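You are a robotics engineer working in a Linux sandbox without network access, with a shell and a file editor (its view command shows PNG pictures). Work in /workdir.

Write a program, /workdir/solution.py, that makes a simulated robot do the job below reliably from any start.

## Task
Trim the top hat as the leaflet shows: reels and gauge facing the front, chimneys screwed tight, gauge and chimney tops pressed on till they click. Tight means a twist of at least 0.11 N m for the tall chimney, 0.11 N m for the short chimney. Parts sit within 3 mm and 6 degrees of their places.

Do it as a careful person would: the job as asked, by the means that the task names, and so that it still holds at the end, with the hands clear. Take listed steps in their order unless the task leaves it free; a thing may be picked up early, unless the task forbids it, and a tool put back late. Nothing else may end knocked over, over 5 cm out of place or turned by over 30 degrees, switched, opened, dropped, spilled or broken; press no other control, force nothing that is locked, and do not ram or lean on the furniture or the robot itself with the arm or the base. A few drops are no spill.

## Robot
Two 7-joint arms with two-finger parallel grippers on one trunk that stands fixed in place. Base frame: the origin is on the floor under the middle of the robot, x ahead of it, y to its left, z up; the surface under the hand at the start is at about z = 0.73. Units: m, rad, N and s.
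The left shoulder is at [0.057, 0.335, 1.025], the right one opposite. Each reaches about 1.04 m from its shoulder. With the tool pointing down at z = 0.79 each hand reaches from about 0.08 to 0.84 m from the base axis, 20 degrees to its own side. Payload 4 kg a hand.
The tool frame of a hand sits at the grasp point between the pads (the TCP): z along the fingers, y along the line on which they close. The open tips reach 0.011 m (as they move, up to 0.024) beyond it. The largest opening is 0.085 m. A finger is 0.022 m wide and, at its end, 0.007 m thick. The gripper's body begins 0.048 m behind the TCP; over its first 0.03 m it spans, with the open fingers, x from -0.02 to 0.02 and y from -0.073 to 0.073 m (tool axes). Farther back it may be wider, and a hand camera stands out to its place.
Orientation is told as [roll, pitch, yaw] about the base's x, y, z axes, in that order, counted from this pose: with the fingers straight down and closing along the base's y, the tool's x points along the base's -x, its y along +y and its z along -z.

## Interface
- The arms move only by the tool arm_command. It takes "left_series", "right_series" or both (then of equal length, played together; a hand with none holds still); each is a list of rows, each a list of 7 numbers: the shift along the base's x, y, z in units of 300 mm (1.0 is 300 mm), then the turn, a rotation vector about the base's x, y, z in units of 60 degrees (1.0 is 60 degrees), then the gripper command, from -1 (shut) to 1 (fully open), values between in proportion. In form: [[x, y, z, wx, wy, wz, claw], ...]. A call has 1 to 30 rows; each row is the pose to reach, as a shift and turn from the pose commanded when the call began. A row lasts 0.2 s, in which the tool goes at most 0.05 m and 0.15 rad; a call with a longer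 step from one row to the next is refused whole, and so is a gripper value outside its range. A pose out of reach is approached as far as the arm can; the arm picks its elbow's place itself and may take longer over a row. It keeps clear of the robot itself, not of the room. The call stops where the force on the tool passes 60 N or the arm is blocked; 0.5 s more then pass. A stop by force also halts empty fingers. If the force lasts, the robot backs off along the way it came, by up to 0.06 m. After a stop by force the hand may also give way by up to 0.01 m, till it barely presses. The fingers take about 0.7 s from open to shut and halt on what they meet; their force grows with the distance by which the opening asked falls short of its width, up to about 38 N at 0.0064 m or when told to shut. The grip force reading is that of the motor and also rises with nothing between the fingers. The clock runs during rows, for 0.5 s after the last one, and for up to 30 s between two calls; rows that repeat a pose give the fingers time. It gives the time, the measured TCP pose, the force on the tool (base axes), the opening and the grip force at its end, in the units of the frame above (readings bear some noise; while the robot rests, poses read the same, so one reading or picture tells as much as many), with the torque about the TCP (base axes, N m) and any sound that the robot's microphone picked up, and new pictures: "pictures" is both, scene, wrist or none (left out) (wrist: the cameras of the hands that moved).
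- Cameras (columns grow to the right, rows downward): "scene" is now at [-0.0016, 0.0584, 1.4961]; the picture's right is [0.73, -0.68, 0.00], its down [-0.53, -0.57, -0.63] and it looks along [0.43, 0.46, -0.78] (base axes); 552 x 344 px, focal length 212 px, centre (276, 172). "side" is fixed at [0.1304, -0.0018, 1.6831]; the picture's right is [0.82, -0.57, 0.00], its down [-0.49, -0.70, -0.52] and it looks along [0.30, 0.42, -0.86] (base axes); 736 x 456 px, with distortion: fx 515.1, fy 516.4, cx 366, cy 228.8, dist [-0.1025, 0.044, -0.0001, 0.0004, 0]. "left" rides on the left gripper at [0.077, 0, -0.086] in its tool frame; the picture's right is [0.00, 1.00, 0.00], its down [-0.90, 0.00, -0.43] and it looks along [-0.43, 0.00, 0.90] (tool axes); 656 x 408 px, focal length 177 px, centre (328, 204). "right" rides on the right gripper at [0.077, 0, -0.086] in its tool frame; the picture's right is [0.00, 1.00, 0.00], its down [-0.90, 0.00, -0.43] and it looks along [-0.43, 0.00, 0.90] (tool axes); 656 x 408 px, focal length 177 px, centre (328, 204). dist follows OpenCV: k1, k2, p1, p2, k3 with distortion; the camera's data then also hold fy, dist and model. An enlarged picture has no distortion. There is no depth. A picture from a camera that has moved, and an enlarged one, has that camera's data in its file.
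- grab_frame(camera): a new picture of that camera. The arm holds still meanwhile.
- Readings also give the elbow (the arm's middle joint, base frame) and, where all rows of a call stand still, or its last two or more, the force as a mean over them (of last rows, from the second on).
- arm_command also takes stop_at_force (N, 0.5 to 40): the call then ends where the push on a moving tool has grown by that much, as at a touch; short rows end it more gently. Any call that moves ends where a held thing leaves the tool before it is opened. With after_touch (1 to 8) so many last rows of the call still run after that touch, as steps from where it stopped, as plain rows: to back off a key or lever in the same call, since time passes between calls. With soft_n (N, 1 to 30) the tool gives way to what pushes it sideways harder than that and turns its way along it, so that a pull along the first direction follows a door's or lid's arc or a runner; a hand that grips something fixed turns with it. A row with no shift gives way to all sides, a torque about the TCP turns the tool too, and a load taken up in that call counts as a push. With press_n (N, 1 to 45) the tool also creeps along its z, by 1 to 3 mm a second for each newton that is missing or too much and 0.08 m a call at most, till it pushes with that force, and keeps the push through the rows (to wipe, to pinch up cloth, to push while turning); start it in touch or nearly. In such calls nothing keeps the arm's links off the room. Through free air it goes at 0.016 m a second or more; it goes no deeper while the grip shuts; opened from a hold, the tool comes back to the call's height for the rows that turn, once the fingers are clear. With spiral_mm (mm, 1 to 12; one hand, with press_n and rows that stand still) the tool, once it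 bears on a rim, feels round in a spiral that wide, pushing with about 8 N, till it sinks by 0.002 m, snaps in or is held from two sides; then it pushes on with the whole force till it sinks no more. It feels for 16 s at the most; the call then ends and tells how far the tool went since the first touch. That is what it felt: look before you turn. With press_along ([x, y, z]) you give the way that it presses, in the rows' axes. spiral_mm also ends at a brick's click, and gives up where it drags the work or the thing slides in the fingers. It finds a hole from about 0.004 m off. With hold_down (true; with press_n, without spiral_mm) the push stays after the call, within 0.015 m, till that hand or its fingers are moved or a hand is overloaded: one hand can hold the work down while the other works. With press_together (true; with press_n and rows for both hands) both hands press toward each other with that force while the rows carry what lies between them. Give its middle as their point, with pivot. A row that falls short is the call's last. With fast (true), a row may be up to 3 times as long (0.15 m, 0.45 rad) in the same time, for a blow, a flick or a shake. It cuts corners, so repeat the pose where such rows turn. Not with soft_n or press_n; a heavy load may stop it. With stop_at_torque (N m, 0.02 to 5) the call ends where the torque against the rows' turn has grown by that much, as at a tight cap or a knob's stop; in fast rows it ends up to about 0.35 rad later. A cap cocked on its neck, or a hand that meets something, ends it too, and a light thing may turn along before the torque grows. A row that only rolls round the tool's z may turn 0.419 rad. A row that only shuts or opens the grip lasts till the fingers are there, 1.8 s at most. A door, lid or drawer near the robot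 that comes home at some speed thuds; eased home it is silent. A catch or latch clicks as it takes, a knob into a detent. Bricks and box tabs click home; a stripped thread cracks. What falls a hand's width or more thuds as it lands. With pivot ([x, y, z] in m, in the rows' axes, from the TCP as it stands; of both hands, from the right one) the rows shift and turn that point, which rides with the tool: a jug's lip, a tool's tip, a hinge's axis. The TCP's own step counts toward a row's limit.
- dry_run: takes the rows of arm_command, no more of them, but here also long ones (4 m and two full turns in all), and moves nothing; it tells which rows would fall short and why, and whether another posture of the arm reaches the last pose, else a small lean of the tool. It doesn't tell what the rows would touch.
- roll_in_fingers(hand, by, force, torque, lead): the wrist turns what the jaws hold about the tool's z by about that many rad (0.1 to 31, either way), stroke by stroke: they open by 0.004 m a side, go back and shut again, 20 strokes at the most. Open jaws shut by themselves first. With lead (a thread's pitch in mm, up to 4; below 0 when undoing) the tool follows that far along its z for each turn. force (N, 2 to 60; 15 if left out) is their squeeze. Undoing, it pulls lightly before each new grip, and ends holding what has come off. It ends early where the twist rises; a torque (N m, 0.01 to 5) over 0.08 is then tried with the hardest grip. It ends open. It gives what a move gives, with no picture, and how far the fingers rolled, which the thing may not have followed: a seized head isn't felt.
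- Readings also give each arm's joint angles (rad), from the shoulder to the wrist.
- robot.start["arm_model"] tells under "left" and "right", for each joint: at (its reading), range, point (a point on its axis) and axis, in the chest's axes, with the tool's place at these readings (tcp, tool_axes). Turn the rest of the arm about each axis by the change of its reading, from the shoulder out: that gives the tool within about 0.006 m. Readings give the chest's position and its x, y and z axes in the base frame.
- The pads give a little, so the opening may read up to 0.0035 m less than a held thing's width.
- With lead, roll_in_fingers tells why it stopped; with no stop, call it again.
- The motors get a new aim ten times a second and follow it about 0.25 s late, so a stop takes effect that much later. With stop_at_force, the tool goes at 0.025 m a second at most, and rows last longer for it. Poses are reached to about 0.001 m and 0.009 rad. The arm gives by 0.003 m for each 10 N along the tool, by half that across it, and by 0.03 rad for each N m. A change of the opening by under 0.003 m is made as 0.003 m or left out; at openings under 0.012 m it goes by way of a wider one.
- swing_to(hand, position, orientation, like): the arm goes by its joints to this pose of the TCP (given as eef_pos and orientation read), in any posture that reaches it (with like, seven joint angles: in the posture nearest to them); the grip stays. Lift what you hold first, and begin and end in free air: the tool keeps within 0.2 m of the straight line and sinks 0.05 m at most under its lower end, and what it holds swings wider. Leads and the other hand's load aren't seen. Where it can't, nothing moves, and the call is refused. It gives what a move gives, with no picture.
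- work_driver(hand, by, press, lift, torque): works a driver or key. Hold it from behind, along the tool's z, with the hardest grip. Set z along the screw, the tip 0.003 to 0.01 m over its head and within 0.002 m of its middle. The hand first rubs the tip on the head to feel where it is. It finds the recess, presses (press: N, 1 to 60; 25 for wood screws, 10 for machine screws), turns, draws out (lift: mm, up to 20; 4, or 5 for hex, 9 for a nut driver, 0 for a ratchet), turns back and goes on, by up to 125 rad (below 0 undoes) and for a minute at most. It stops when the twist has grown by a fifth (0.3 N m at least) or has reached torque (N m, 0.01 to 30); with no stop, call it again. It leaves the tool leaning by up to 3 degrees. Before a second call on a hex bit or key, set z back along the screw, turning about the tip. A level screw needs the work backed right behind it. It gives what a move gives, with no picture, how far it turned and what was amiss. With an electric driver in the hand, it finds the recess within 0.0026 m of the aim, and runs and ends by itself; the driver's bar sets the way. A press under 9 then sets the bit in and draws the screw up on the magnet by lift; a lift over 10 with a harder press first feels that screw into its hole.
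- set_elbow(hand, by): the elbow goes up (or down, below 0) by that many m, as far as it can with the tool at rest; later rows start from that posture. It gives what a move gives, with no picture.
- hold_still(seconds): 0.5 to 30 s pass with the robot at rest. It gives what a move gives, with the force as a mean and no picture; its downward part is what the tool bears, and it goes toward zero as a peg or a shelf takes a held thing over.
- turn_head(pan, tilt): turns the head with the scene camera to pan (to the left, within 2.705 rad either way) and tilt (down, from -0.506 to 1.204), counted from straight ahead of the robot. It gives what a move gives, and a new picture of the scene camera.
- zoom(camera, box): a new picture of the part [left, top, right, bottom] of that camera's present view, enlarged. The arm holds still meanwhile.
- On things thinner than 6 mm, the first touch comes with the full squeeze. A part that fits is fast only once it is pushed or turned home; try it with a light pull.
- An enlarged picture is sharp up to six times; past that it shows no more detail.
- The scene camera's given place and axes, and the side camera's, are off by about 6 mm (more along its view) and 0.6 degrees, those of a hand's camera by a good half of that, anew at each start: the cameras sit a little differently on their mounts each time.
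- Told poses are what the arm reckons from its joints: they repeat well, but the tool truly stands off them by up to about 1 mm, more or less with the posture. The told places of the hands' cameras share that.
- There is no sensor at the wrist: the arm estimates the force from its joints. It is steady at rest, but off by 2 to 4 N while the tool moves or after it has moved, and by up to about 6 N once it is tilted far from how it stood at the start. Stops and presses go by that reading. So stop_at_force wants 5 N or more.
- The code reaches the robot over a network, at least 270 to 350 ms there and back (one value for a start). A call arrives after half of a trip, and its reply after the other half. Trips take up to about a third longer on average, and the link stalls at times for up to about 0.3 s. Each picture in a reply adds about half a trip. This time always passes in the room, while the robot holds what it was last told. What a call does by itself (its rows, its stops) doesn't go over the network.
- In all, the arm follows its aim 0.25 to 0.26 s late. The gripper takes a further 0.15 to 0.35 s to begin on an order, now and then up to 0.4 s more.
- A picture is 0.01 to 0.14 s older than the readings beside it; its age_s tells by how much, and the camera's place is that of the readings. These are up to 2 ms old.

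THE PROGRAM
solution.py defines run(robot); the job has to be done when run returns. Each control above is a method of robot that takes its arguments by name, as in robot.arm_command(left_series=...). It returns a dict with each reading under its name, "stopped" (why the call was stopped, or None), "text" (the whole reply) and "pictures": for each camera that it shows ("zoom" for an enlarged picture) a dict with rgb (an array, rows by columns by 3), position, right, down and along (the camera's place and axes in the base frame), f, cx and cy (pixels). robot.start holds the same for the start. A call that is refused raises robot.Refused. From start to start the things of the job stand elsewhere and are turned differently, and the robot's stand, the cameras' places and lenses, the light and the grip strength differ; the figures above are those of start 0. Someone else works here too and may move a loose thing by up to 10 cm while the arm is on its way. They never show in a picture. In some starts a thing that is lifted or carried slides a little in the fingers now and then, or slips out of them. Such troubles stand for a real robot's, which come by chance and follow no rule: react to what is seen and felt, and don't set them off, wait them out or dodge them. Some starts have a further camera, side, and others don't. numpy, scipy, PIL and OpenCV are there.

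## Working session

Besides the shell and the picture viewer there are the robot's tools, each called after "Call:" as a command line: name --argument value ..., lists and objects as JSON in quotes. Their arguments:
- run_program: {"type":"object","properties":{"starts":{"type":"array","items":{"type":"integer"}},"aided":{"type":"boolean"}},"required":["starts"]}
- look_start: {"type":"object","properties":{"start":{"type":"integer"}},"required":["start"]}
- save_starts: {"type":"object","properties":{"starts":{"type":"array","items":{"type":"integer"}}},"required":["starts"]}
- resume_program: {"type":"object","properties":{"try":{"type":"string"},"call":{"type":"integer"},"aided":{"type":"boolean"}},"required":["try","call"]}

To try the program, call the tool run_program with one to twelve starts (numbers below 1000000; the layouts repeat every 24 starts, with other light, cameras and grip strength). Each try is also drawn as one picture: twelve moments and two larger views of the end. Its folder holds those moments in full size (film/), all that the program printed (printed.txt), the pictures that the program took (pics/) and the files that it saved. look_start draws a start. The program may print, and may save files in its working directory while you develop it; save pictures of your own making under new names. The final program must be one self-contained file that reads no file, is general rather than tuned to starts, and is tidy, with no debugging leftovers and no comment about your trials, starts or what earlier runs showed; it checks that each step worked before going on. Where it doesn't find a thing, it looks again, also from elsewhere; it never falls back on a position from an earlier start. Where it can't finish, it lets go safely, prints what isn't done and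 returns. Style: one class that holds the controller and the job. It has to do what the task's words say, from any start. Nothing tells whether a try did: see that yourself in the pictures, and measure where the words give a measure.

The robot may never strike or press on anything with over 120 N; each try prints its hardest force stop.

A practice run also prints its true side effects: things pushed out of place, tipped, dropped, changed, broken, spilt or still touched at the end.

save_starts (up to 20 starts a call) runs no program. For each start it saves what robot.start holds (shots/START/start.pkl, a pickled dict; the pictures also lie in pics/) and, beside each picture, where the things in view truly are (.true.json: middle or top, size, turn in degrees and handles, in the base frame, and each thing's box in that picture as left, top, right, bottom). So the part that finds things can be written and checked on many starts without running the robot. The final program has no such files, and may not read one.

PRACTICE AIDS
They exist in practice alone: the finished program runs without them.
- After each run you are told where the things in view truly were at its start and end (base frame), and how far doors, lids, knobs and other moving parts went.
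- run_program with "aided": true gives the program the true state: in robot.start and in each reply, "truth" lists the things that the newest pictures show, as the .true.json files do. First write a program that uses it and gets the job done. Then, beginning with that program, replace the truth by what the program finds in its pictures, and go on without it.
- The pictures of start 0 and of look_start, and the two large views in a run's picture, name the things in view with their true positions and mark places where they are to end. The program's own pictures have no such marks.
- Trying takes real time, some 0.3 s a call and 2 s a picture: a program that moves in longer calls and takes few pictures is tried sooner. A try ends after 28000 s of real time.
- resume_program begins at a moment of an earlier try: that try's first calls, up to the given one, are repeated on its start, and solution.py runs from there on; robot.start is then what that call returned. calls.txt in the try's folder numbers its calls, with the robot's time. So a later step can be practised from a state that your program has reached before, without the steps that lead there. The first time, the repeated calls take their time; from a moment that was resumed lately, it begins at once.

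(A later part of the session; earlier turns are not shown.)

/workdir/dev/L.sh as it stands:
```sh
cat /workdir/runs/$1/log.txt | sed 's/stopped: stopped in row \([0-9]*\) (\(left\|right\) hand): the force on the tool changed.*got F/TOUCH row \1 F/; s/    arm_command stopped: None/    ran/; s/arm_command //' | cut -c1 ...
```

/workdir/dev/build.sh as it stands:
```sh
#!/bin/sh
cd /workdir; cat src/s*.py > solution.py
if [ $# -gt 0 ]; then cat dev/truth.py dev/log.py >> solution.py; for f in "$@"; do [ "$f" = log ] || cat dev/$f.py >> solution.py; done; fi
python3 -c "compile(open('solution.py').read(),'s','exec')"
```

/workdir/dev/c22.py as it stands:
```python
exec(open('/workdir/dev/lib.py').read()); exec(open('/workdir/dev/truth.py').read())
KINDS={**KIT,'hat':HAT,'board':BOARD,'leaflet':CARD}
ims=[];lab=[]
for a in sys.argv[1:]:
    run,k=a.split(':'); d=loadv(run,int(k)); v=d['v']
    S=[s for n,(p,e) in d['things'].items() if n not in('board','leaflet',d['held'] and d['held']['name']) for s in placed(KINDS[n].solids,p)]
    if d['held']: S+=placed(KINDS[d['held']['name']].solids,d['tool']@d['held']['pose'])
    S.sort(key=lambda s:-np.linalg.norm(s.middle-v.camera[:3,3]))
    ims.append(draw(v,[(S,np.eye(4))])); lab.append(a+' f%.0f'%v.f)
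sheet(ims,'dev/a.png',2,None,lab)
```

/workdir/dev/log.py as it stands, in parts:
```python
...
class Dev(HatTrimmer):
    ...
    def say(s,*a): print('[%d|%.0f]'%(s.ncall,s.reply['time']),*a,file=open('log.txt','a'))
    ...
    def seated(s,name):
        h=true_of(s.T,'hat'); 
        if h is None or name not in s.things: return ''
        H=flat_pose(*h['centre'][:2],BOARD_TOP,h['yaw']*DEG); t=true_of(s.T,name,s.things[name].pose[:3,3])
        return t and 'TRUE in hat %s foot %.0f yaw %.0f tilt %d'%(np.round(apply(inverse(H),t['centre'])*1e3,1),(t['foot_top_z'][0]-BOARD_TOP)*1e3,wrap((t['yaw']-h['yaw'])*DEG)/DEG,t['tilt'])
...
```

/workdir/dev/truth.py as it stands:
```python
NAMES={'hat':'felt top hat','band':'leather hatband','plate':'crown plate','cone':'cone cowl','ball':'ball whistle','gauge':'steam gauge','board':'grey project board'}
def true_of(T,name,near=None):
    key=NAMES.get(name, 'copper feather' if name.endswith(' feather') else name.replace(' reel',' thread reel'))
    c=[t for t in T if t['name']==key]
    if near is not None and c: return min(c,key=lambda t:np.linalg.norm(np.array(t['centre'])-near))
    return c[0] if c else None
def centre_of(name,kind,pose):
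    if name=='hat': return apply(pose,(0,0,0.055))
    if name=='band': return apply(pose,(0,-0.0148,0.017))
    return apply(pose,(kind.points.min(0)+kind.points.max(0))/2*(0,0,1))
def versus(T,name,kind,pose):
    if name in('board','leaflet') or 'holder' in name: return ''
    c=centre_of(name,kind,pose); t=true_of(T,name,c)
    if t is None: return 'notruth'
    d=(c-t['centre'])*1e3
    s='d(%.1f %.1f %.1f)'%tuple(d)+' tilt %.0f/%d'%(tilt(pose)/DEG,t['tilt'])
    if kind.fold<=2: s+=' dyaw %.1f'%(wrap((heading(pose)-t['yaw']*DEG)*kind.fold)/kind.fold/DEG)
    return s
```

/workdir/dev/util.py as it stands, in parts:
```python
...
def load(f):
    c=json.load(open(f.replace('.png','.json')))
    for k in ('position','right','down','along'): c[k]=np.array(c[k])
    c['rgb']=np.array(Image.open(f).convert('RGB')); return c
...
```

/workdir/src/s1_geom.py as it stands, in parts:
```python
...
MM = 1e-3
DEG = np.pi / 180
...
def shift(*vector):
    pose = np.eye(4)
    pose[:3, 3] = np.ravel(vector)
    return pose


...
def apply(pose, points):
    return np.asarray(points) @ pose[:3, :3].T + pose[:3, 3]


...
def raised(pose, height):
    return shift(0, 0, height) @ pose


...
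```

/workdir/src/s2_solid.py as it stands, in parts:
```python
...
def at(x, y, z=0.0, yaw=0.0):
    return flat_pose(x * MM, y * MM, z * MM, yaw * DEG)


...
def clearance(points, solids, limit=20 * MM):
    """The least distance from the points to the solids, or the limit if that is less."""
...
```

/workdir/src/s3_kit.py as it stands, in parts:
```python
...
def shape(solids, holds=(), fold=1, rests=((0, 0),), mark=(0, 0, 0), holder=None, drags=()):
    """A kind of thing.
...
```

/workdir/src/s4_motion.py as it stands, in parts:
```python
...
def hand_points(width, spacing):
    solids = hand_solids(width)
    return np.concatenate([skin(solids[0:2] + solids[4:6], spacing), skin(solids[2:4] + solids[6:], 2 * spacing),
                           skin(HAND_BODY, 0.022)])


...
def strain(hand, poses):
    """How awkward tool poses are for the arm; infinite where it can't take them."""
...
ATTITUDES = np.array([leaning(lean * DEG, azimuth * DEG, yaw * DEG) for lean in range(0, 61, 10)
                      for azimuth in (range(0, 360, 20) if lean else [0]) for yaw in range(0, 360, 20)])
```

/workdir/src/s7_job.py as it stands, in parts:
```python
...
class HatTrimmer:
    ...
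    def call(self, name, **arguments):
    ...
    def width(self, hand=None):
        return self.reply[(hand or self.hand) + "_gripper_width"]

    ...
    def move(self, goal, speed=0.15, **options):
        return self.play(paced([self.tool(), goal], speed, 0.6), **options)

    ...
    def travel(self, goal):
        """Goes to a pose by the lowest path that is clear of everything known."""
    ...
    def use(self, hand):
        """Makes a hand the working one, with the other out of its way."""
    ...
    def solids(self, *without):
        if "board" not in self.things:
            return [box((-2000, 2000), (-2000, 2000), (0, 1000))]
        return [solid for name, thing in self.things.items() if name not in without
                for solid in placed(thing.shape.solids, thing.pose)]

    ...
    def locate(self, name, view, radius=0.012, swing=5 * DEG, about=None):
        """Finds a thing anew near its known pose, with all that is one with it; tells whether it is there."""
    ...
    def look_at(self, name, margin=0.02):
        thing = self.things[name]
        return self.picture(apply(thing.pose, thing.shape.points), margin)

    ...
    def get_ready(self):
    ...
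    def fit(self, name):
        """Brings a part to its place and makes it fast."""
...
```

```bash
cd /workdir; sh dev/L.sh 036_start1 190 | grep -v "ref v\|grip " | cut -c1-190 | head -70
```

```text
[374|821] BRING cone
[374|821] PLAN cone left lean 0/0 w 34.0  0.2s
[376|828]   locate v82 cone True 0.93 0.93 moved [-1.5  0.4  0. ] 0.0 err d(-0.3 0.5 0.0) tilt 0/0
[383|842]   inhand v84  true-est tool [0.7 0.2 0.2] tilt 0/0
[384|842]   locate v85 tall chimney True 0.59 0.59 0.53 moved [-0.6 -0.4  0. ] 0.1 err d(0.3 0.4 1.5) tilt 0/0
[386|848]   put: above goal [-0.4 -0.4 -0.7]
[389|851]   locate v86 tall chimney True 0.53 0.53 0.49 moved [-0.1 -0.4  0. ] 0.1 err d(0.2 -0.0 1.5) tilt 0/0
[389|851]   check v86 cone True 0.56 d(0.2 -0.0 1.0) tilt 0/0 TRUE in hat [-34.6  16.1 165. ] foot 153 yaw 114 tilt 0
[389|851] PRESS cone
[391|854]   locate v87 cone True 0.56 0.56 0.71 moved [-0.2 -0.   0. ] 0.1 err d(-0.1 -0.0 1.0) tilt 0/0
[396|862]     ran F [-1.5 -1.3 24.9] ['heard: snap']
[397|864]   pressed lean 0 True
[397|864] BRING ball
[397|864] PLAN ball left lean 0/0 w 22.0  0.2s
[399|868]   locate v88 ball True 0.74 0.74 moved [-1.9  0.7  0. ] 0.0 err d(-0.5 1.1 0.3) tilt 0/0
[406|880]   inhand v90  true-est tool [ 0.4 -0.6  0.7] tilt 0/0
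[407|880]   locate v91 short chimney True 0.54 0.54 0.57 moved [-0.8 -0.8  0. ] 0.6 err d(0.5 0.0 1.5) tilt 0/0
[409|886]     TOUCH row 6 F [ 0.7  0.3 -0.2] 
[410|887]   put: above goal [-0.4 -0.1 -0.3]
[413|890]   locate v92 short chimney True 0.55 0.55 0.36 moved [-0.8  1.2  0. ] 0.1 err d(-0.3 1.2 1.5) tilt 0/0
[413|890]   check v92 ball True 0.48 d(-1.3 1.2 0.3) tilt 0/0 TRUE in hat [ 34.3  16.8 145. ] foot 132 yaw 0 tilt 0
[413|890] PRESS ball
[415|893]   locate v93 ball True 0.55 0.55 0.30 moved [0.3 0.6 0. ] 0.0 err d(-1.0 1.7 0.3) tilt 0/0
[420|902]     ran F [-0.9 -0.1 20.9] ['heard: snap']
[421|903]   pressed lean 1 True
[421|903] BRING gauge
[421|903] PLAN gauge left lean 0/0 w 14.0  0.3s
[424|910]   locate v94 gauge True 0.68 0.68 moved [-0.7 -1.1  0. ] 0.2 err d(-0.7 0.6 -0.2) tilt 0/0 dyaw 0.4
[431|921]   inhand v96  true-est tool [-0.2  0.2 -0.2] tilt 0/0
[432|921]   locate v97 plate True 0.59 0.59 0.84 moved [0.2 1.5 0. ] 0.4 err d(0.1 0.5 0.0) tilt 0/0 dyaw -0.3
[434|928]   put: above goal [ 0.2 -0.7 -1.4]
[437|931]   locate v98 plate True 0.59 0.59 0.78 moved [0.1 0.  0. ] 0.0 err d(0.2 0.5 0.0) tilt 0/0 dyaw -0.3
[437|931] TROUBLE the gauge doesn't sit right
[437|931]   check v98 gauge False 0.54 d(-3.6 4.5 0.3) tilt 0/0 dyaw -0.9 TRUE in hat [ 1.00e-01 -2.66e+01  1.25e+02] foot 95 yaw 0 tilt 0
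[437|931] BRING gauge
[437|931] PLAN gauge left lean 10/10 w 14.0  0.1s
[440|939]   locate v99 gauge True 0.45 0.37 moved [-0.6 -2.6  0. ] 1.1 err d(-4.4 1.9 0.3) tilt 0/0 dyaw 0.1
[447|949]   inhand v101  true-est tool [ 0.5  0.1 -0.4] tilt 1/0
[448|949]   locate v102 plate True 0.62 0.62 0.81 moved [-2.7  0.1  0. ] 0.6 err d(0.5 -0.3 0.0) tilt 0/0 dyaw 0.3
[450|955]   put: above goal [-0.1 -0.6 -0.7]
[453|958]   locate v103 plate True 0.61 0.61 0.88 moved [-0.  -0.6  0. ] 0.2 err d(0.4 0.1 0.0) tilt 0/0 dyaw 0.5
[453|958] TROUBLE the gauge doesn't sit right
[453|958]   check v103 gauge False 0.56 d(-3.8 1.1 0.3) tilt 0/0 dyaw 0.1 TRUE in hat [ -0.5 -27.9 125. ] foot 95 yaw 1 tilt 0
[453|958] BRING gauge
[453|958] PLAN gauge left lean 10/10 w 14.0  0.2s
[455|960]   locate v104 gauge True 0.46 0.49 moved [ -4.2 -10.5  -0. ] 0.5 err d(-8.1 -9.4 0.3) tilt 0/0 dyaw 0.6
[455|960] BRING gauge
[455|960] PLAN gauge left lean 0/0 w 38.0  0.2s
[457|965]   locate v105 gauge True 0.12 0.54 moved [7.6 9.6 0. ] 0.2 err d(-0.4 0.2 0.3) tilt 0/0 dyaw 0.8
[457|965] BRING gauge
[457|965] PLAN gauge left lean 10/10 w 14.0  0.1s
[459|969]   locate v106 gauge True 0.52 0.43 moved [ 1.1 -0.4  0. ] 0.3 err d(0.7 -0.2 0.3) tilt 0/0 dyaw 0.4
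[466|979]   inhand v108  true-est tool [-0.4  0.6  0.2] tilt 0/0
[467|979]   locate v109 plate True 0.64 0.64 0.82 moved [-0.  -0.1  0. ] 0.2 err d(0.4 -0.0 0.0) tilt 0/0 dyaw 0.4
[469|985]   put: above goal [ 0.1  0.5 -0.6]
[472|988]   locate v110 plate True 0.61 0.61 0.89 moved [ 0.4 -0.4  0. ] 0.1 err d(0.8 -0.4 0.0) tilt 0/0 dyaw 0.5
[472|988]   check v110 gauge True 0.51 d(-0.2 -1.0 0.3) tilt 0/0 dyaw 0.7 TRUE in hat [ -0.8 -26.9 125. ] foot 95 yaw 0 tilt 0
[472|988] PRESS gauge
[474|992]   locate v111 gauge True 0.55 0.55 0.31 moved [0.8 0.5 0. ] 1.3 err d(0.6 -0.5 0.3) tilt 0/0 dyaw -0.7
[482|1005] TROUBLE the gauge doesn't click
[482|1005]   pressed lean 0 False
[482|1005] PRESS gauge
[484|1006]   locate v112 gauge True 0.55 0.55 0.48 moved [ 1.8 -0.4  0. ] 0.1 err d(-0.6 0.1 0.3) tilt 0/0 dyaw -0.5
[492|1020] TROUBLE the gauge doesn't click
[492|1020]   pressed lean 0 False
[492|1020] PRESS gauge
[494|1022]   locate v113 gauge True 0.53 0.53 0.48 moved [0.8 0.1 0. ] 0.2 err d(-0.8 0.2 0.3) tilt 0/0 dyaw 0.2
[502|1033] TROUBLE the gauge doesn't click
[502|1033]   pressed lean 0 False
[502|1033] TROUBLE the gauge doesn't click
```

```bash
cd /workdir; sh dev/L.sh 037_start2 190 | grep -v "ref v\|grip \|locate" | head -70
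```

```text
[164|323] BRING short chimney
[164|323] PLAN short chimney left lean 15/15 w 27.5  0.2s
[173|337]   inhand v66  true-est tool [ 1.3 -0.4 -0. ] tilt 0/0
[176|343]   put: above goal [ 0.1 -0.   3.3]
[179|346]   check v68 short chimney True 0.73 d(-1.2 0.9 0.3) tilt 0/0 TRUE in hat [ 33.9  15.6 122. ] foot 99 yaw 37 tilt 0
[179|346] SCREW short chimney
[231|505]   twists 0 0.30 0.31 0.31 0.31 0.04! lean 15 TRUE in hat [ 34.1  16.  118. ] foot 95 yaw 11 tilt 0 hat -137.0
[231|505] BRING tall chimney
[231|505] PLAN tall chimney left lean 15/15 w 27.5  0.1s
[240|523]   inhand v73  true-est tool [1.  1.1 0.8] tilt 0/0
[243|529]   put: above goal [ 0.7 -0.5  3.3]
[246|532]   check v75 tall chimney True 0.64 d(-0.1 0.7 0.3) tilt 0/0 TRUE in hat [-34.5  15.8 133. ] foot 99 yaw 48 tilt 0
[246|532] SCREW tall chimney
[315|714]   twists 0 0.31 0.31 0.31 0.31 0.04! lean 15 TRUE in hat [-34.1  15.9 129. ] foot 95 yaw 15 tilt 0 hat -138.0
[315|714] SLIDE plate
[324|732]   dragged plate d(-1.3 1.5 -0.0) tilt 0/0 dyaw 0.1 to goal [-0.   1.2  0.6]
[324|732]   hat d(0.0 1.1 -0.0) tilt 0/0 dyaw -0.3
[324|732] BRING cone
[324|732] PLAN cone left lean 15/15 w 34.0  0.1s
[334|750]   inhand v82  true-est tool [1.4 0.7 0.9] tilt 0/0
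[337|756]     TOUCH row 6 F [-0.3 -1.6 -0.1] 
[338|758]   put: above goal [-0.7  0.   0.5]
[341|761]   check v84 cone True 0.50 d(-1.4 0.1 -0.0) tilt 0/0 TRUE in hat [-34.3  16.8 166. ] foot 154 yaw 20 tilt 0
[341|761] PRESS cone
[348|774]     ran F [-4.3 -1.2 17. ] ['heard: snap']
[349|775]   pressed lean 10 True
[349|775] BRING ball
[349|775] PLAN ball left lean 15/15 w 22.0  0.0s
[358|790]   inhand v88  true-est tool [ 1.3 -0.6  0.6] tilt 1/0
[361|795]   put: above goal [0.4 0.7 0.1]
[364|798]   check v90 ball True 0.65 d(-2.7 -0.5 0.2) tilt 0/0 TRUE in hat [ 33.5  16.1 145. ] foot 132 yaw 66 tilt 0
[364|798] PRESS ball
[372|811]     ran F [-4.9  4.  21.9] ['heard: snap']
[373|812]   pressed lean 9 True
[373|812] BRING gauge
[373|812] PLAN gauge left lean 15/15 w 38.0  0.0s
[382|827]   inhand v94  true-est tool [1.3 0.4 1.7] tilt 1/0
[385|833]   put: above goal [ 0.4  0.6 -0.1]
[388|836]   check v96 gauge True 0.42 d(-0.7 1.8 -0.8) tilt 0/0 dyaw 0.6 TRUE in hat [ -1.7 -26.3 126. ] foot 96 yaw 0 tilt 0
[388|836] PRESS gauge
[398|851] TROUBLE the gauge doesn't click
[398|851]   pressed lean 10 False
[398|851] PRESS gauge
[408|864] TROUBLE the gauge doesn't click
[408|864]   pressed lean 10 False
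[408|864] PRESS gauge
[418|877] TROUBLE the gauge doesn't click
[418|877]   pressed lean 10 False
[418|877] TROUBLE the gauge doesn't click
```

```bash
cd /workdir; export OMP_NUM_THREADS=1; python3 dev/c22.py 036_start1:98 036_start1:111 036_start1:113 037_start2:96; tail -32 runs/036_start1/calls.txt | cut -c1-150 | head -14; python3 - <<'EOF'
import pickle
for r,k in (('036_start1',98),('036_start1',113),('037_start2',96),('037_start2',99)):
    d=pickle.load(open(f'/workdir/runs/{r}/v{k:03d}.pkl','rb'))
    for t in d['truth']:
        if t['name'] in('steam gauge','crown plate','felt top hat'): print(r,k,{a:b for a,b in t.items() if a!='box'})
EOF
```

```text
471 988.0 s arm_command
472 988.4 s zoom
473 992.1 s arm_command
474 992.4 s zoom
475 994.3 s arm_command
476 995.7 s arm_command
477 997.2 s arm_command
478 998.5 s arm_command
479 1000.5 s arm_command
480 1001.5 s arm_command
481 1002.8 s arm_command
482 1005.4 s arm_command
483 1006.5 s arm_command
484 1006.8 s zoom
036_start1 98 {'name': 'felt top hat', 'centre': [0.434, 0.543, 0.794], 'size': [0.28, 0.28, 0.11], 'yaw': -110.0, 'tilt': 0, 'foot_top_z': [0.739, 0.849]}
036_start1 98 {'name': 'crown plate', 'centre': [0.43, 0.545, 0.84], 'size': [0.104, 0.076, 0.019], 'yaw': -110.0, 'tilt': 0, 'foot_top_z': [0.83, 0.849]}
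036_start1 98 {'name': 'steam gauge', 'centre': [0.409, 0.552, 0.864], 'size': [0.038, 0.014, 0.06], 'yaw': -110.0, 'tilt': 0, 'foot_top_z': [0.834, 0.894]}
036_start1 113 {'name': 'felt top hat', 'centre': [0.435, 0.543, 0.794], 'size': [0.28, 0.28, 0.11], 'yaw': -110.0, 'tilt': 0, 'foot_top_z': [0.739, 0.849]}
036_start1 113 {'name': 'crown plate', 'centre': [0.432, 0.544, 0.84], 'size': [0.104, 0.076, 0.019], 'yaw': -110.0, 'tilt': 0, 'foot_top_z': [0.83, 0.849]}
036_start1 113 {'name': 'steam gauge', 'centre': [0.411, 0.552, 0.864], 'size': [0.038, 0.014, 0.06], 'yaw': -111.0, 'tilt': 0, 'foot_top_z': [0.834, 0.894]}
037_start2 96 {'name': 'felt top hat', 'centre': [0.742, 0.105, 0.794], 'size': [0.28, 0.28, 0.11], 'yaw': -111.0, 'tilt': 0, 'foot_top_z': [0.739, 0.849]}
037_start2 96 {'name': 'crown plate', 'centre': [0.738, 0.108, 0.84], 'size': [0.104, 0.076, 0.019], 'yaw': -111.0, 'tilt': 0, 'foot_top_z': [0.831, 0.85]}
037_start2 96 {'name': 'steam gauge', 'centre': [0.718, 0.116, 0.865], 'size': [0.038, 0.014, 0.06], 'yaw': -111.0, 'tilt': 0, 'foot_top_z': [0.835, 0.895]}
037_start2 99 {'name': 'felt top hat', 'centre': [0.744, 0.105, 0.794], 'size': [0.28, 0.28, 0.11], 'yaw': -111.0, 'tilt': 0, 'foot_top_z': [0.739, 0.849]}
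037_start2 99 {'name': 'crown plate', 'centre': [0.741, 0.107, 0.84], 'size': [0.104, 0.076, 0.019], 'yaw': -111.0, 'tilt': 0, 'foot_top_z': [0.831, 0.85]}
037_start2 99 {'name': 'steam gauge', 'centre': [0.721, 0.114, 0.865], 'size': [0.038, 0.014, 0.06], 'yaw': -110.0, 'tilt': 0, 'foot_top_z': [0.835, 0.895]}
```

View /workdir/dev/a.png

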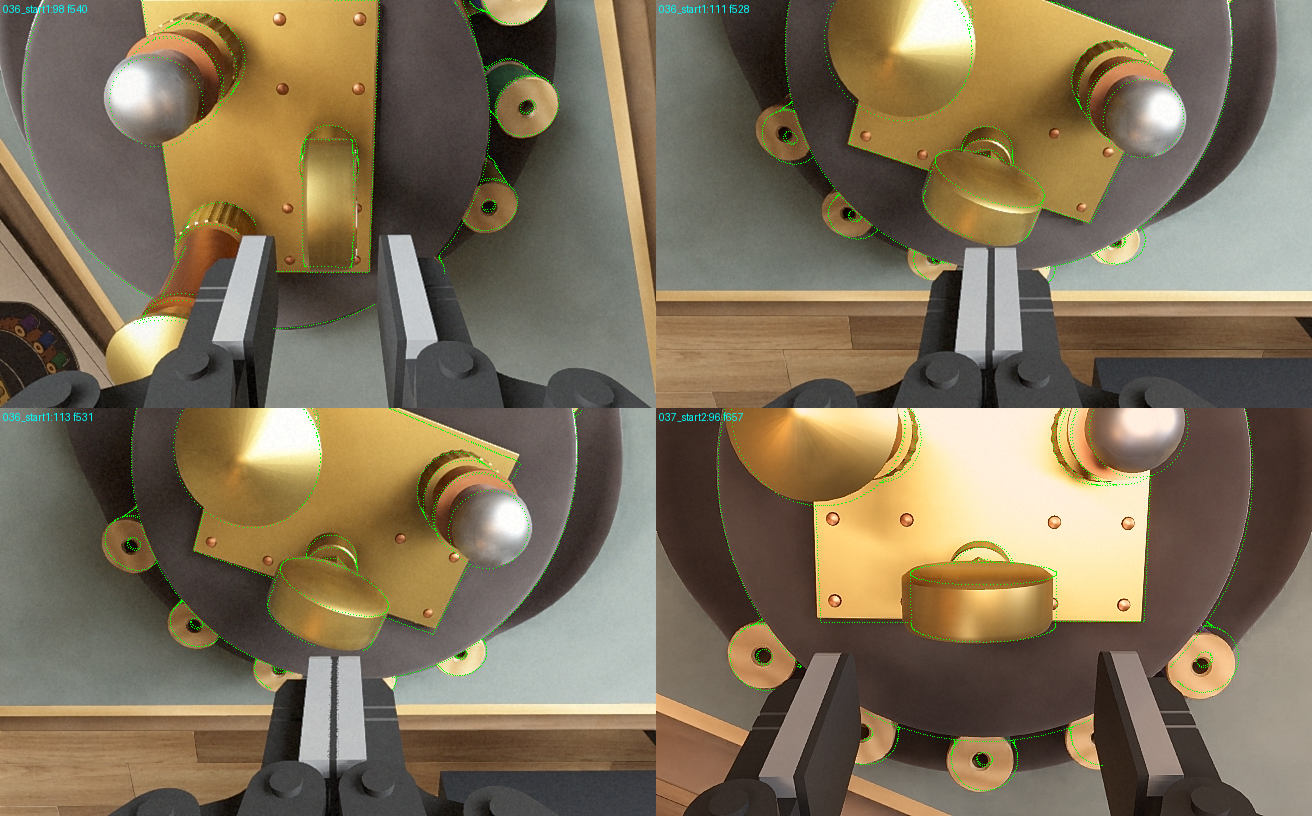

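```bash
cd /workdir; cat > dev/x7.py <<'EOF'
def _trim(s):
    s.get_ready()
    for name in ('band','plate','gauge','right feather','left feather'):
        try: s.fit(name)
        except Trouble as e: s.say('GAVE UP',name,e)
def _press(self, name):
        thing, others = self.things[name], self.solids(name)
        top = thing.shape.points[:, 2].max() * Z
        fingertip, points = ATTITUDES @ at(0, 3, -24), hand_points(0, 4 * MM)
        tools = shift(apply(thing.pose, top)) @ fingertip
        cost = np.array([strain(hand, tools) + strain(hand, raised(tools, 0.03)) + 30 * (1 + tools[:, 2, 2])
                         + 30 * tools[:, 2, 1] ** 2 + 0.5 * (hand != self.hand) for hand in self.calibrated])
        for hand, k in zip(*np.unravel_index(np.argsort(cost, None), cost.shape)):
            if clearance(apply(tools[k], points), others) > 6 * MM:
                break
        self.use(self.calibrated[hand])
        self.opening[self.hand] = 0.0
        self.travel(raised(tools[k], 0.03))
        self.locate(name, self.look_at(name, 0.05), 0.006, 3 * DEG)
        tool = shift(apply(thing.pose, top)) @ fingertip[k]
        self.move(raised(tool, 6 * MM))
        for n in range(22):
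            self.move(raised(self.tool(), -(4 if n==0 else 2) * MM), 0.015) if 0 else self.call('arm_command',**{self.hand+'_series':[[0,0,-(4 if n==0 else 1.5)/300,0,0,0,-1]]*2})
            F=self.reply[self.hand+'_wrist_force']; self.say('    push',n,np.round((self.tool()-tool)[:3,3]*1e3,1),F,self.width())
            if self.snapped or F[2]>52: break
        self.look_at(name,0.05); self.say('    at end',self.seated(name))
        self.move(raised(tool, 0.025), 0.05); self.snapped=True
Dev.trim=_trim; HatTrimmer.press=_press
EOF
dev/build.sh log x7
```

```text
(no output)
```

Call:
run_program --starts '[0,6,9,11]' --aided true

```text
start 0: the program ran to its end; ended at 187 s after 65 calls; force stops 0; side effects: none; picture: runs/038_start0/film.png
truly, at the start (base frame, m): felt top hat middle [0.45, 0.5, 0.794], turned -90.0 degrees; leather hatband middle [0.45, 0.874, 0.756], turned 45.0 degrees; red thread reel middle [0.306, 0.231, 0.757], turned -172.0 degrees; yellow thread reel middle [0.325, 0.35, 0.757], turned -90.0 degrees; green thread reel middle [0.33, 0.17, 0.757], turned -90.0 degrees; blue thread reel middle [0.308, 0.3, 0.757], turned -67.0 degrees; purple thread reel middle [0.385, 0.195, 0.757], turned -90.0 degrees; copper feather middle [0.575, 0.245, 0.8], turned -90.0 degrees; copper feather middle [0.575, 0.185, 0.8], turned -90.0 degrees; crown plate middle [0.476, 0.275, 0.748], turned -90.0 degrees; tall chimney middle [0.51, 0.175, 0.773], turned -90.0 degrees; cone cowl middle [0.481, 0.114, 0.751], turned -6.0 degrees; short chimney middle [0.445, 0.175, 0.762], turned -90.0 degrees; ball whistle middle [0.266, 0.521, 0.743], turned -118.0 degrees; steam gauge middle [0.57, 0.32, 0.769], turned -90.0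 degrees; grey project board middle [0.45, 0.5, 0.746], turned -90.0 degrees
truly, at the end (base frame, m): felt top hat middle [0.45, 0.5, 0.794], turned -90.0 degrees; leather hatband middle [0.45, 0.874, 0.756], turned 45.0 degrees; red thread reel middle [0.306, 0.231, 0.757], turned -172.0 degrees; yellow thread reel middle [0.325, 0.35, 0.757], turned -90.0 degrees; green thread reel middle [0.33, 0.17, 0.757], turned -90.0 degrees; blue thread reel middle [0.308, 0.3, 0.757], turned -67.0 degrees; purple thread reel middle [0.385, 0.195, 0.757], turned -90.0 degrees; copper feather middle [0.577, 0.247, 0.8], turned -92.0 degrees; copper feather middle [0.575, 0.185, 0.8], turned -90.0 degrees; crown plate middle [0.476, 0.275, 0.748], turned -90.0 degrees; tall chimney middle [0.51, 0.175, 0.773], turned -90.0 degrees; cone cowl middle [0.481, 0.114, 0.751], turned -6.0 degrees; short chimney middle [0.445, 0.175, 0.762], turned -90.0 degrees; ball whistle middle [0.266, 0.521, 0.743], turned -118.0 degrees; steam gauge middle [0.57, 0.32, 0.769], turned -90.0 degrees; grey project board middle [0.45, 0.5, 0.746], turned -90.0 degrees
FAILED not seen anywhere: left feather
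real 318 s, sim 185 s, pictures 39

start 6: the program ran to its end; ended at 198 s after 77 calls; force stops 0; side effects: none; picture: runs/038_start6/film.png
truly, at the start (base frame, m): felt top hat middle [0.45, 0.5, 0.794], turned -90.0 degrees; leather hatband middle [0.431, 0.821, 0.756], turned -156.0 degrees; red thread reel middle [0.325, 0.23, 0.757], turned -90.0 degrees; yellow thread reel middle [0.325, 0.35, 0.757], turned -90.0 degrees; green thread reel middle [0.33, 0.17, 0.757], turned -90.0 degrees; blue thread reel middle [0.325, 0.29, 0.757], turned -90.0 degrees; purple thread reel middle [0.385, 0.195, 0.757], turned -90.0 degrees; copper feather middle [0.575, 0.245, 0.8], turned -90.0 degrees; copper feather middle [0.575, 0.185, 0.8], turned -90.0 degrees; crown plate middle [0.476, 0.275, 0.748], turned -90.0 degrees; tall chimney middle [0.51, 0.175, 0.773], turned -90.0 degrees; cone cowl middle [0.265, 0.148, 0.744], turned -86.0 degrees; short chimney middle [0.445, 0.175, 0.762], turned -90.0 degrees; ball whistle middle [0.261, 0.235, 0.743], turned 4.0 degrees; steam gauge middle [0.57, 0.32, 0.769], turned -90.0 degrees; grey project board middle [0.45, 0.5, 0.746], turned -90.0 degrees
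truly, at the end (base frame, m): felt top hat middle [0.45, 0.5, 0.794], turned -90.0 degrees; leather hatband middle [0.431, 0.821, 0.756], turned -156.0 degrees; red thread reel middle [0.325, 0.23, 0.757], turned -90.0 degrees; yellow thread reel middle [0.325, 0.35, 0.757], turned -90.0 degrees; green thread reel middle [0.33, 0.17, 0.757], turned -90.0 degrees; blue thread reel middle [0.325, 0.29, 0.757], turned -90.0 degrees; purple thread reel middle [0.385, 0.195, 0.757], turned -90.0 degrees; copper feather middle [0.577, 0.245, 0.8], turned -92.0 degrees; copper feather middle [0.575, 0.185, 0.8], turned -90.0 degrees; crown plate middle [0.476, 0.275, 0.748], turned -90.0 degrees; tall chimney middle [0.51, 0.175, 0.773], turned -90.0 degrees; cone cowl middle [0.265, 0.148, 0.744], turned -86.0 degrees; short chimney middle [0.445, 0.175, 0.762], turned -90.0 degrees; ball whistle middle [0.261, 0.235, 0.743], turned 4.0 degrees; steam gauge middle [0.57, 0.32, 0.769], turned -90.0 degrees; grey project board middle [0.45, 0.5, 0.746], turned -90.0 degrees
FAILED not seen anywhere: cone
real 330 s, sim 196 s, pictures 45

start 9: the program ran to its end; ended at 309 s after 149 calls; force stops 0; side effects: none; picture: runs/038_start9/film.png
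truly, at the start (base frame, m): felt top hat middle [0.437, 0.493, 0.794], turned -90.0 degrees; leather hatband middle [0.451, 0.768, 0.756], turned 177.0 degrees; red thread reel middle [0.312, 0.223, 0.757], turned -90.0 degrees; yellow thread reel middle [0.312, 0.343, 0.757], turned -90.0 degrees; green thread reel middle [0.328, 0.161, 0.757], turned 3.0 degrees; blue thread reel middle [0.312, 0.283, 0.757], turned -90.0 degrees; purple thread reel middle [0.372, 0.188, 0.757], turned -90.0 degrees; copper feather middle [0.562, 0.238, 0.8], turned -90.0 degrees; copper feather middle [0.562, 0.178, 0.8], turned -90.0 degrees; crown plate middle [0.463, 0.268, 0.748], turned -90.0 degrees; tall chimney middle [0.497, 0.168, 0.773], turned -90.0 degrees; cone cowl middle [0.719, 0.288, 0.742], turned 166.0 degrees; short chimney middle [0.432, 0.168, 0.762], turned -90.0 degrees; ball whistle middle [0.385, 0.096, 0.752], turned 114.0 degrees; steam gauge middle [0.557, 0.313, 0.769], turned -90.0 degrees; grey project board middle [0.437, 0.493, 0.746], turned -90.0 degrees
truly, at the end (base frame, m): felt top hat middle [0.439, 0.493, 0.794], turned -90.0 degrees; leather hatband middle [0.423, 0.493, 0.76], turned -89.0 degrees; red thread reel middle [0.312, 0.223, 0.757], turned -90.0 degrees; yellow thread reel middle [0.312, 0.343, 0.757], turned -90.0 degrees; green thread reel middle [0.328, 0.161, 0.757], turned 3.0 degrees; blue thread reel middle [0.312, 0.283, 0.757], turned -90.0 degrees; purple thread reel middle [0.372, 0.188, 0.757], turned -90.0 degrees; copper feather middle [0.501, 0.415, 0.809], turned 39.0 degrees; copper feather middle [0.499, 0.573, 0.809], turned -37.0 degrees; crown plate middle [0.436, 0.494, 0.84], turned -90.0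 degrees; tall chimney middle [0.497, 0.168, 0.773], turned -90.0 degrees; cone cowl middle [0.719, 0.288, 0.742], turned 166.0 degrees; short chimney middle [0.432, 0.168, 0.762], turned -90.0 degrees; ball whistle middle [0.385, 0.096, 0.752], turned 114.0 degrees; steam gauge middle [0.414, 0.494, 0.864], turned -90.0 degrees; grey project board middle [0.437, 0.493, 0.746], turned -90.0 degrees
real 589 s, sim 309 s, pictures 50

start 11: the program ran to its end; ended at 186 s after 80 calls; force stops 0; side effects: none; picture: runs/038_start11/film.png
truly, at the start (base frame, m): felt top hat middle [0.39, 0.605, 0.794], turned -89.0 degrees; leather hatband middle [0.396, 0.965, 0.756], turned -41.0 degrees; red thread reel middle [0.268, 0.334, 0.757], turned -89.0 degrees; yellow thread reel middle [0.267, 0.454, 0.757], turned -89.0 degrees; green thread reel middle [0.274, 0.274, 0.757], turned -89.0 degrees; blue thread reel middle [0.268, 0.394, 0.757], turned -89.0 degrees; purple thread reel middle [0.329, 0.3, 0.757], turned -89.0 degrees; copper feather middle [0.518, 0.352, 0.8], turned -89.0 degrees; copper feather middle [0.519, 0.292, 0.8], turned -89.0 degrees; crown plate middle [0.419, 0.381, 0.748], turned -89.0 degrees; tall chimney middle [0.454, 0.281, 0.773], turned -89.0 degrees; cone cowl middle [0.348, 0.212, 0.751], turned 71.0 degrees; short chimney middle [0.404, 0.27, 0.752], turned 117.0 degrees; ball whistle middle [0.669, 0.298, 0.743], turned -79.0 degrees; steam gauge middle [0.494, 0.404, 0.746], turned -115.0 degrees; top hat leaflet middle [0.669, 0.6, 0.863], turned -90.0 degrees
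truly, at the end (base frame, m): felt top hat middle [0.39, 0.605, 0.794], turned -89.0 degrees; leather hatband middle [0.396, 0.965, 0.756], turned -41.0 degrees; red thread reel middle [0.268, 0.334, 0.757], turned -89.0 degrees; yellow thread reel middle [0.267, 0.454, 0.757], turned -89.0 degrees; green thread reel middle [0.274, 0.274, 0.757], turned -89.0 degrees; blue thread reel middle [0.268, 0.394, 0.757], turned -89.0 degrees; purple thread reel middle [0.329, 0.3, 0.757], turned -89.0 degrees; copper feather middle [0.518, 0.352, 0.8], turned -89.0 degrees; copper feather middle [0.519, 0.292, 0.8], turned -89.0 degrees; crown plate middle [0.419, 0.381, 0.748], turned -89.0 degrees; tall chimney middle [0.454, 0.281, 0.773], turned -89.0 degrees; cone cowl middle [0.348, 0.212, 0.751], turned 71.0 degrees; short chimney middle [0.404, 0.27, 0.752], turned 117.0 degrees; ball whistle middle [0.669, 0.298, 0.743], turned -79.0 degrees; steam gauge middle [0.494, 0.404, 0.746], turned -115.0 degrees; grey project board middle [0.39, 0.605, 0.746], turned -89.0 degrees
FAILED not seen anywhere: ball
real 295 s, sim 184 s, pictures 47
```

```bash
cd /workdir; for r in 0 6 11; do echo == $r; sh dev/L.sh 038_start$r 260; done; echo == 9; sh dev/L.sh 038_start9 190 | grep -v "ref v\|grip " | sed -n '5,200p'
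```

```text
== 0
[1|8] swing right [-1.85  0.48 -1.85  1.68  0.46  1.6   0.04] psi 43
[2|17] swing left [-1.83  0.48 -1.84  1.67  0.46  1.61  0.04] psi 44
[4|20] hat d(3.2 5.6 0.0) tilt 0/0 dyaw -0.4
[10|33] calibrated left ['left'] [ 4.   2.3 -8.1] [ 0.05  0.2  -0.08] d(0.2 -0.1 -0.0) tilt 0/0 dyaw -0.5
[12|36] card v5 0.97 [  1. 185.] -0.6
[13|41] swing left [-1.85  0.48 -1.85  1.67  0.46  1.6   0.04] psi 44
[29|58] round 6 17 left
[33|94] close 18 19 [313. 130.   0.] ['band', 'right feather', 'left feather', 'first feather holder', 'second feather holder']
[37|111] close 20 21 [254. 127.   0.] ['band', 'left feather', 'second feather holder']
[41|130] round 22 23 left
[50|150] round 24 29 left
[56|167] round 30 33 left
[65|185] round 34 39 left
[65|185] TROUBLE not seen anywhere: left feather
[65|185]   found right feather d(-1.0 -1.2 -0.0) tilt 0/0 dyaw 6.1 0.49
[65|185]   ok plae 0.78 shoy 0.61 cone 0.68 gaue 0.58 blul 0.72 redl 0.73 purl 0.76 yell 0.74 taly 0.64 grel 0.75 ball 0.69 band 0.70 missing ['left feather']
== 6
[1|8] swing right [-1.85  0.48 -1.84  1.67  0.45  1.6   0.05] psi 43
[2|16] swing left [-1.84  0.48 -1.85  1.68  0.46  1.6   0.04] psi 43
[4|20] hat d(2.1 -2.3 0.1) tilt 0/0 dyaw 1.2
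[10|32] calibrated left ['left'] [-1.5  1.5  2.8] [-0.06 -0.1  -0.08] d(-0.4 -0.1 0.1) tilt 0/0 dyaw -0.3
[12|35] card v5 0.97 [ 15. 181.] 2.1
[13|40] swing left [-1.84  0.48 -1.85  1.67  0.46  1.61  0.04] psi 44
[29|58] round 6 17 left
[33|94] close 18 19 [312. 129.   0.] ['band', 'cone', 'gauge', 'right feather', 'left feather', 'gauge holder', 'first feather holder', 'second feather holder']
[37|112] close 20 21 [178. 121.   0.] ['band', 'cone', 'gauge', 'gauge holder']
[42|128] round 22 23 left
[46|140] close 24 25 [-379. -143.   -0.] ['cone']
[50|148] close 26 27 [-417.   66.   -0.] ['cone']
[58|159] round 28 33 left
[64|172] round 34 37 left
[68|181] close 38 39 [ 497. -189.    0.] ['cone']
[77|196] round 40 45 left
[77|196] TROUBLE not seen anywhere: cone
[77|196]   ok plae 0.78 shoy 0.67 blul 0.63 taly 0.67 purl 0.73 grel 0.74 redl 0.74 yell 0.68 ball 0.69 rigr 0.61 lefr 0.55 gaue 0.65 band 0.69 missing ['cone']
== 11
[1|8] swing right [-1.85  0.47 -1.84  1.67  0.45  1.6   0.05] psi 43
[2|16] swing left [-1.84  0.48 -1.85  1.67  0.46  1.6   0.04] psi 44
[4|20] hat d(-1.3 -0.9 0.1) tilt 0/0 dyaw -0.9
[10|32] calibrated left ['left'] [-2.3 -0.8  0.1] [0.03 0.19 0.01] d(-0.2 0.7 0.1) tilt 0/0 dyaw 0.1
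[13|37] card v5 0.88 [  5. 186.] -1.5
[28|54] round 6 17 left
[32|91] close 18 19 [200.  93.   0.] ['band', 'short chimney', 'ball', 'gauge', 'gauge holder']
[36|108] close 20 21 [340.  10.   0.] ['band', 'short chimney', 'ball']
[41|122] round 22 23 left
[45|133] close 24 25 [-393. -135.   -1.] ['ball']
[49|138] close 26 27 [-330. -134.   -1.] ['ball']
[57|148] round 28 33 left
[61|156] close 34 35 [ 143. -159.    0.] ['ball']
[67|164] round 36 39 left
[71|172] close 40 41 [424. 143.   0.] ['ball']
[80|184] round 42 47 left
[80|184] TROUBLE not seen anywhere: ball
[80|184]   ok plae 0.81 rigr 0.66 redl 0.75 lefr 0.60 purl 0.76 blul 0.64 grel 0.74 taly 0.75 cone 0.72 yell 0.77 gaue 0.59 shoy 0.61 band 0.73 missing ['ball']
== 9
[12|35] card v5 0.98 [-50. 194.] 0.8
[13|40] swing left [-1.85  0.48 -1.85  1.68  0.46  1.6   0.04] psi 44
[29|57] round 6 17 left
[33|94] close 18 19 [313. 129.   0.] ['band', 'left feather', 'second feather holder']
[38|107] round 20 21 left
[38|107]   ok rigr 0.59 plae 0.82 shoy 0.64 cone 0.63 gaue 0.63 blul 0.63 taly 0.70 yell 0.69 purl 0.68 grel 0.76 redl 0.77 ball 0.70 lefr 0.62 band 0.75 missing []
[38|107] BRING band
[38|107] PLAN band left lean 15/15 w 56.7 (stop) 0.9s
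[40|114]   locate v22 band True 0.79 0.79 moved [0.8 0.2 0. ] 0.1 err d(-0.7 1.2 0.0) tilt 0/0 dyaw -0.6
[48|134]   locate v23 band True 0.81 0.81 moved [-1.1 -0.1  0. ] 0.1 err d(-1.0 0.4 0.1) tilt 0/0 dyaw -0.1
[48|134]   dragged band d(-1.0 0.4 0.1) tilt 0/0 dyaw -0.1 to goal [ 0.3 -0.1 -0.3]
[48|134] BRING band
[48|134] PLAN band left lean 20/20 w 56.7  0.1s
[50|139]   locate v24 band True 0.75 0.75 moved [-0.4 -0.3  0. ] 0.1 err d(-1.5 0.1 0.1) tilt 0/0 dyaw -0.2
[57|154]   inhand v26 SLID [-3.3  5.9 -3.5] true-est tool [ 1.1 -0.7  0.5] tilt 3/3
[58|154]   locate v27 hat True 0.72 0.72 moved [-1.3  0.4 -0. ] 0.6 err d(-1.8 0.5 -0.0) tilt 0/0 dyaw 0.2
[60|163]   put: above goal [-0.7  0.1  0. ]
[63|166]   locate v28 hat True 0.56 0.56 moved [-0.2  0.4  0. ] 0.1 err d(-2.0 0.9 -0.0) tilt 0/0 dyaw 0.1
[63|166]   check v28 band True 0.57 d(-1.2 0.7 -0.0) tilt 0/0 dyaw 0.5 TRUE in hat [  0. -16.  21.] foot 4 yaw 0 tilt 0
[63|166] BRING plate
[63|166] PLAN plate left lean 0/0 w 20.0  0.3s
[65|171]   locate v29 plate True 0.83 0.83 moved [-1.  -0.6  0. ] 0.1 err d(-0.7 0.8 0.5) tilt 0/0 dyaw 0.0
[72|182]   inhand v31  true-est tool [1.7 0.5 0.2] tilt 0/0
[73|182]   locate v32 hat True 0.67 0.67 0.64 moved [ 0.7 -0.5  0. ] 0.8 err d(-1.3 0.4 -0.0) tilt 0/0 dyaw -0.7
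[75|189]   put: above goal [0.6 0.4 0.7]
[78|192]   locate v33 hat True 0.73 0.73 0.82 moved [0.1 0.3 0. ] 0.5 err d(-1.2 0.7 -0.0) tilt 0/0 dyaw -0.2
[78|192]   check v33 plate True 0.56 d(-1.3 1.5 -0.0) tilt 0/0 dyaw 0.0 TRUE in hat [  1.  -4. 101.] foot 92 yaw -1 tilt 0
[78|192] BRING gauge
[78|192] PLAN gauge left lean 0/0 w 14.0  0.0s
[80|196]   locate v34 gauge True 0.65 0.65 moved [ 0.7 -0.6  0. ] 0.2 err d(0.3 0.9 -0.3) tilt 0/0 dyaw 0.2
[87|207]   inhand v36  true-est tool [ 1.   0.2 -0.4] tilt 0/0
[88|207]   locate v37 plate True 0.79 0.79 0.85 moved [0.8 0.3 0. ] 0.0 err d(-0.5 1.9 -0.0) tilt 0/0 dyaw -0.0
[90|212]   put: above goal [ 0.6 -0.3 -0.6]
[93|216]   locate v38 plate True 0.73 0.73 0.89 moved [0.6 0.2 0. ] 0.2 err d(0.1 2.1 -0.0) tilt 0/0 dyaw 0.1
[93|216]   check v38 gauge True 0.62 d(-0.3 1.8 -0.8) tilt 0/0 dyaw -0.4 TRUE in hat [  0. -26. 126.] foot 96 yaw -1 tilt 0
[93|216] PRESS gauge
[95|220]   locate v39 gauge True 0.77 0.77 0.53 moved [-1.3 -0.6  0. ] 0.1 err d(-1.5 1.2 -0.8) tilt 0/0 dyaw -0.5
[97|223]     push 0 [ 0.2 -0.4  1.4] [2.4, 2.5, 1.8] 0.0
[98|225]     push 1 [ 0.5 -0.4  0.1] [2.2, 2.3, 3.8] 0.0
[99|226]     push 2 [ 0.4 -0.5 -1.7] [1.8, 1.9, 1.9] 0.0
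[100|227]     push 3 [ 0.5 -0.5 -2.6] [2.1, 1.9, 4.1] 0.0
[101|228]     push 4 [ 0.5 -0.5 -3.4] [1.7, 1.3, 2.7] 0.0
[102|230]     push 5 [ 0.2  0.  -5. ] [1.4, 1.6, 5.5] 0.0
[103|231]     push 6 [ 0.1 -0.3 -7. ] [1.7, 1.7, 5.1] 0.0
[104|232]     push 7 [ 0.3 -0.5 -8.7] [1.0, 1.3, 10.1] 0.0
[105|233]     push 8 [ 0.3 -0.8 -9.7] [2.8, 2.4, 5.2] 0.0
[106|234]     push 9 [ -0.   -0.5 -10.8] [2.2, 1.7, 8.4] 0.0
[107|236]     push 10 [  0.1  -0.6 -11.1] [1.1, 1.8, 13.5] 0.0
[108|237]     push 11 [ -0.1  -0.8 -13.3] [2.7, 0.8, 8.0] 0.0
[109|238]     push 12 [  0.5  -0.6 -15. ] [2.9, 0.2, 6.3] 0.0
[110|239]     push 13 [  0.4  -0.6 -16.5] [2.0, -0.4, 7.9] 0.0
[111|241]     push 14 [  0.6   0.  -17.4] [1.7, -0.4, 8.7] 0.0
[112|242]     push 15 [  0.5  -0.2 -18.3] [1.5, -0.4, 9.7] 0.0
[113|243]     push 16 [  0.5  -0.3 -19.4] [1.8, 0.3, 11.9] 0.0
[114|244]     push 17 [  0.6  -0.3 -19.9] [1.2, 0.1, 12.1] 0.0
[115|246]     push 18 [  0.4  -0.2 -20.6] [0.5, 0.2, 14.2] 0.0
[116|247]     ran F [-2.2 -0.6 27. ] ['heard: snap']
[116|247]     push 19 [  0.5  -0.5 -16.6] [-2.2, -0.6, 27.0] 0.0
[117|247]     at end TRUE in hat [ -1. -25. 115.] foot 85 yaw 0 tilt 0
[118|250]   pressed lean 1 True
[118|250] BRING right feather
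[118|250] PLAN right feather left lean 0/0 w 2.4  0.0s
[120|253]   locate v41 right feather True 0.75 0.77 moved [0.7 0.8 0. ] 0.3 err d(0.6 2.2 -0.0) tilt 0/0 dyaw -3.6
[127|266]   inhand v43  true-est tool [1.7 0.5 0.2] tilt 0/0
[128|266]   locate v44 band True 0.60 0.60 0.71 moved [ 0.2 -0.5  0. ] 0.4 err d(-2.0 -0.2 -0.0) tilt 0/0 dyaw -0.3
[130|274]   put: above goal [ 0.7  0.8 -1.1]
[133|277]   locate v45 band True 0.58 0.58 0.62 moved [1.2 0.9 0. ] 0.3 err d(-0.8 0.6 -0.0) tilt 0/0 dyaw -0.0
[133|277]   check v45 right feather True 0.56 d(0.2 -0.5 1.0) tilt 0/0 dyaw -0.0 TRUE in hat [78. 62. 70.] foot 9 yaw 129 tilt 0
[133|277] BRING left feather
[133|277] PLAN left feather left lean 0/0 w 2.4  0.0s
[135|282]   locate v46 left feather True 0.60 0.60 moved [0.4 1.2 0. ] 0.2 err d(0.2 2.0 -0.0) tilt 0/0 dyaw 2.3
[142|295]   inhand v48  true-est tool [ 1.8  0.1 -0. ] tilt 0/0
[143|295]   locate v49 band True 0.55 0.55 0.71 moved [-1.   0.1  0. ] 0.3 err d(-1.8 0.8 -0.0) tilt 0/0 dyaw -0.3
[145|302]   put: above goal [-0.1 -0.4 -0.8]
[148|305]   locate v50 band True 0.49 0.49 0.66 moved [ 0.1 -0.   0. ] 0.3 err d(-1.7 0.9 -0.0) tilt 0/0 dyaw -0.7
[148|305]   check v50 left feather True 0.44 d(-0.6 1.7 1.0) tilt 0/0 dyaw -0.7 TRUE in hat [-80.  60.  70.] foot 9 yaw 53 tilt 0
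```

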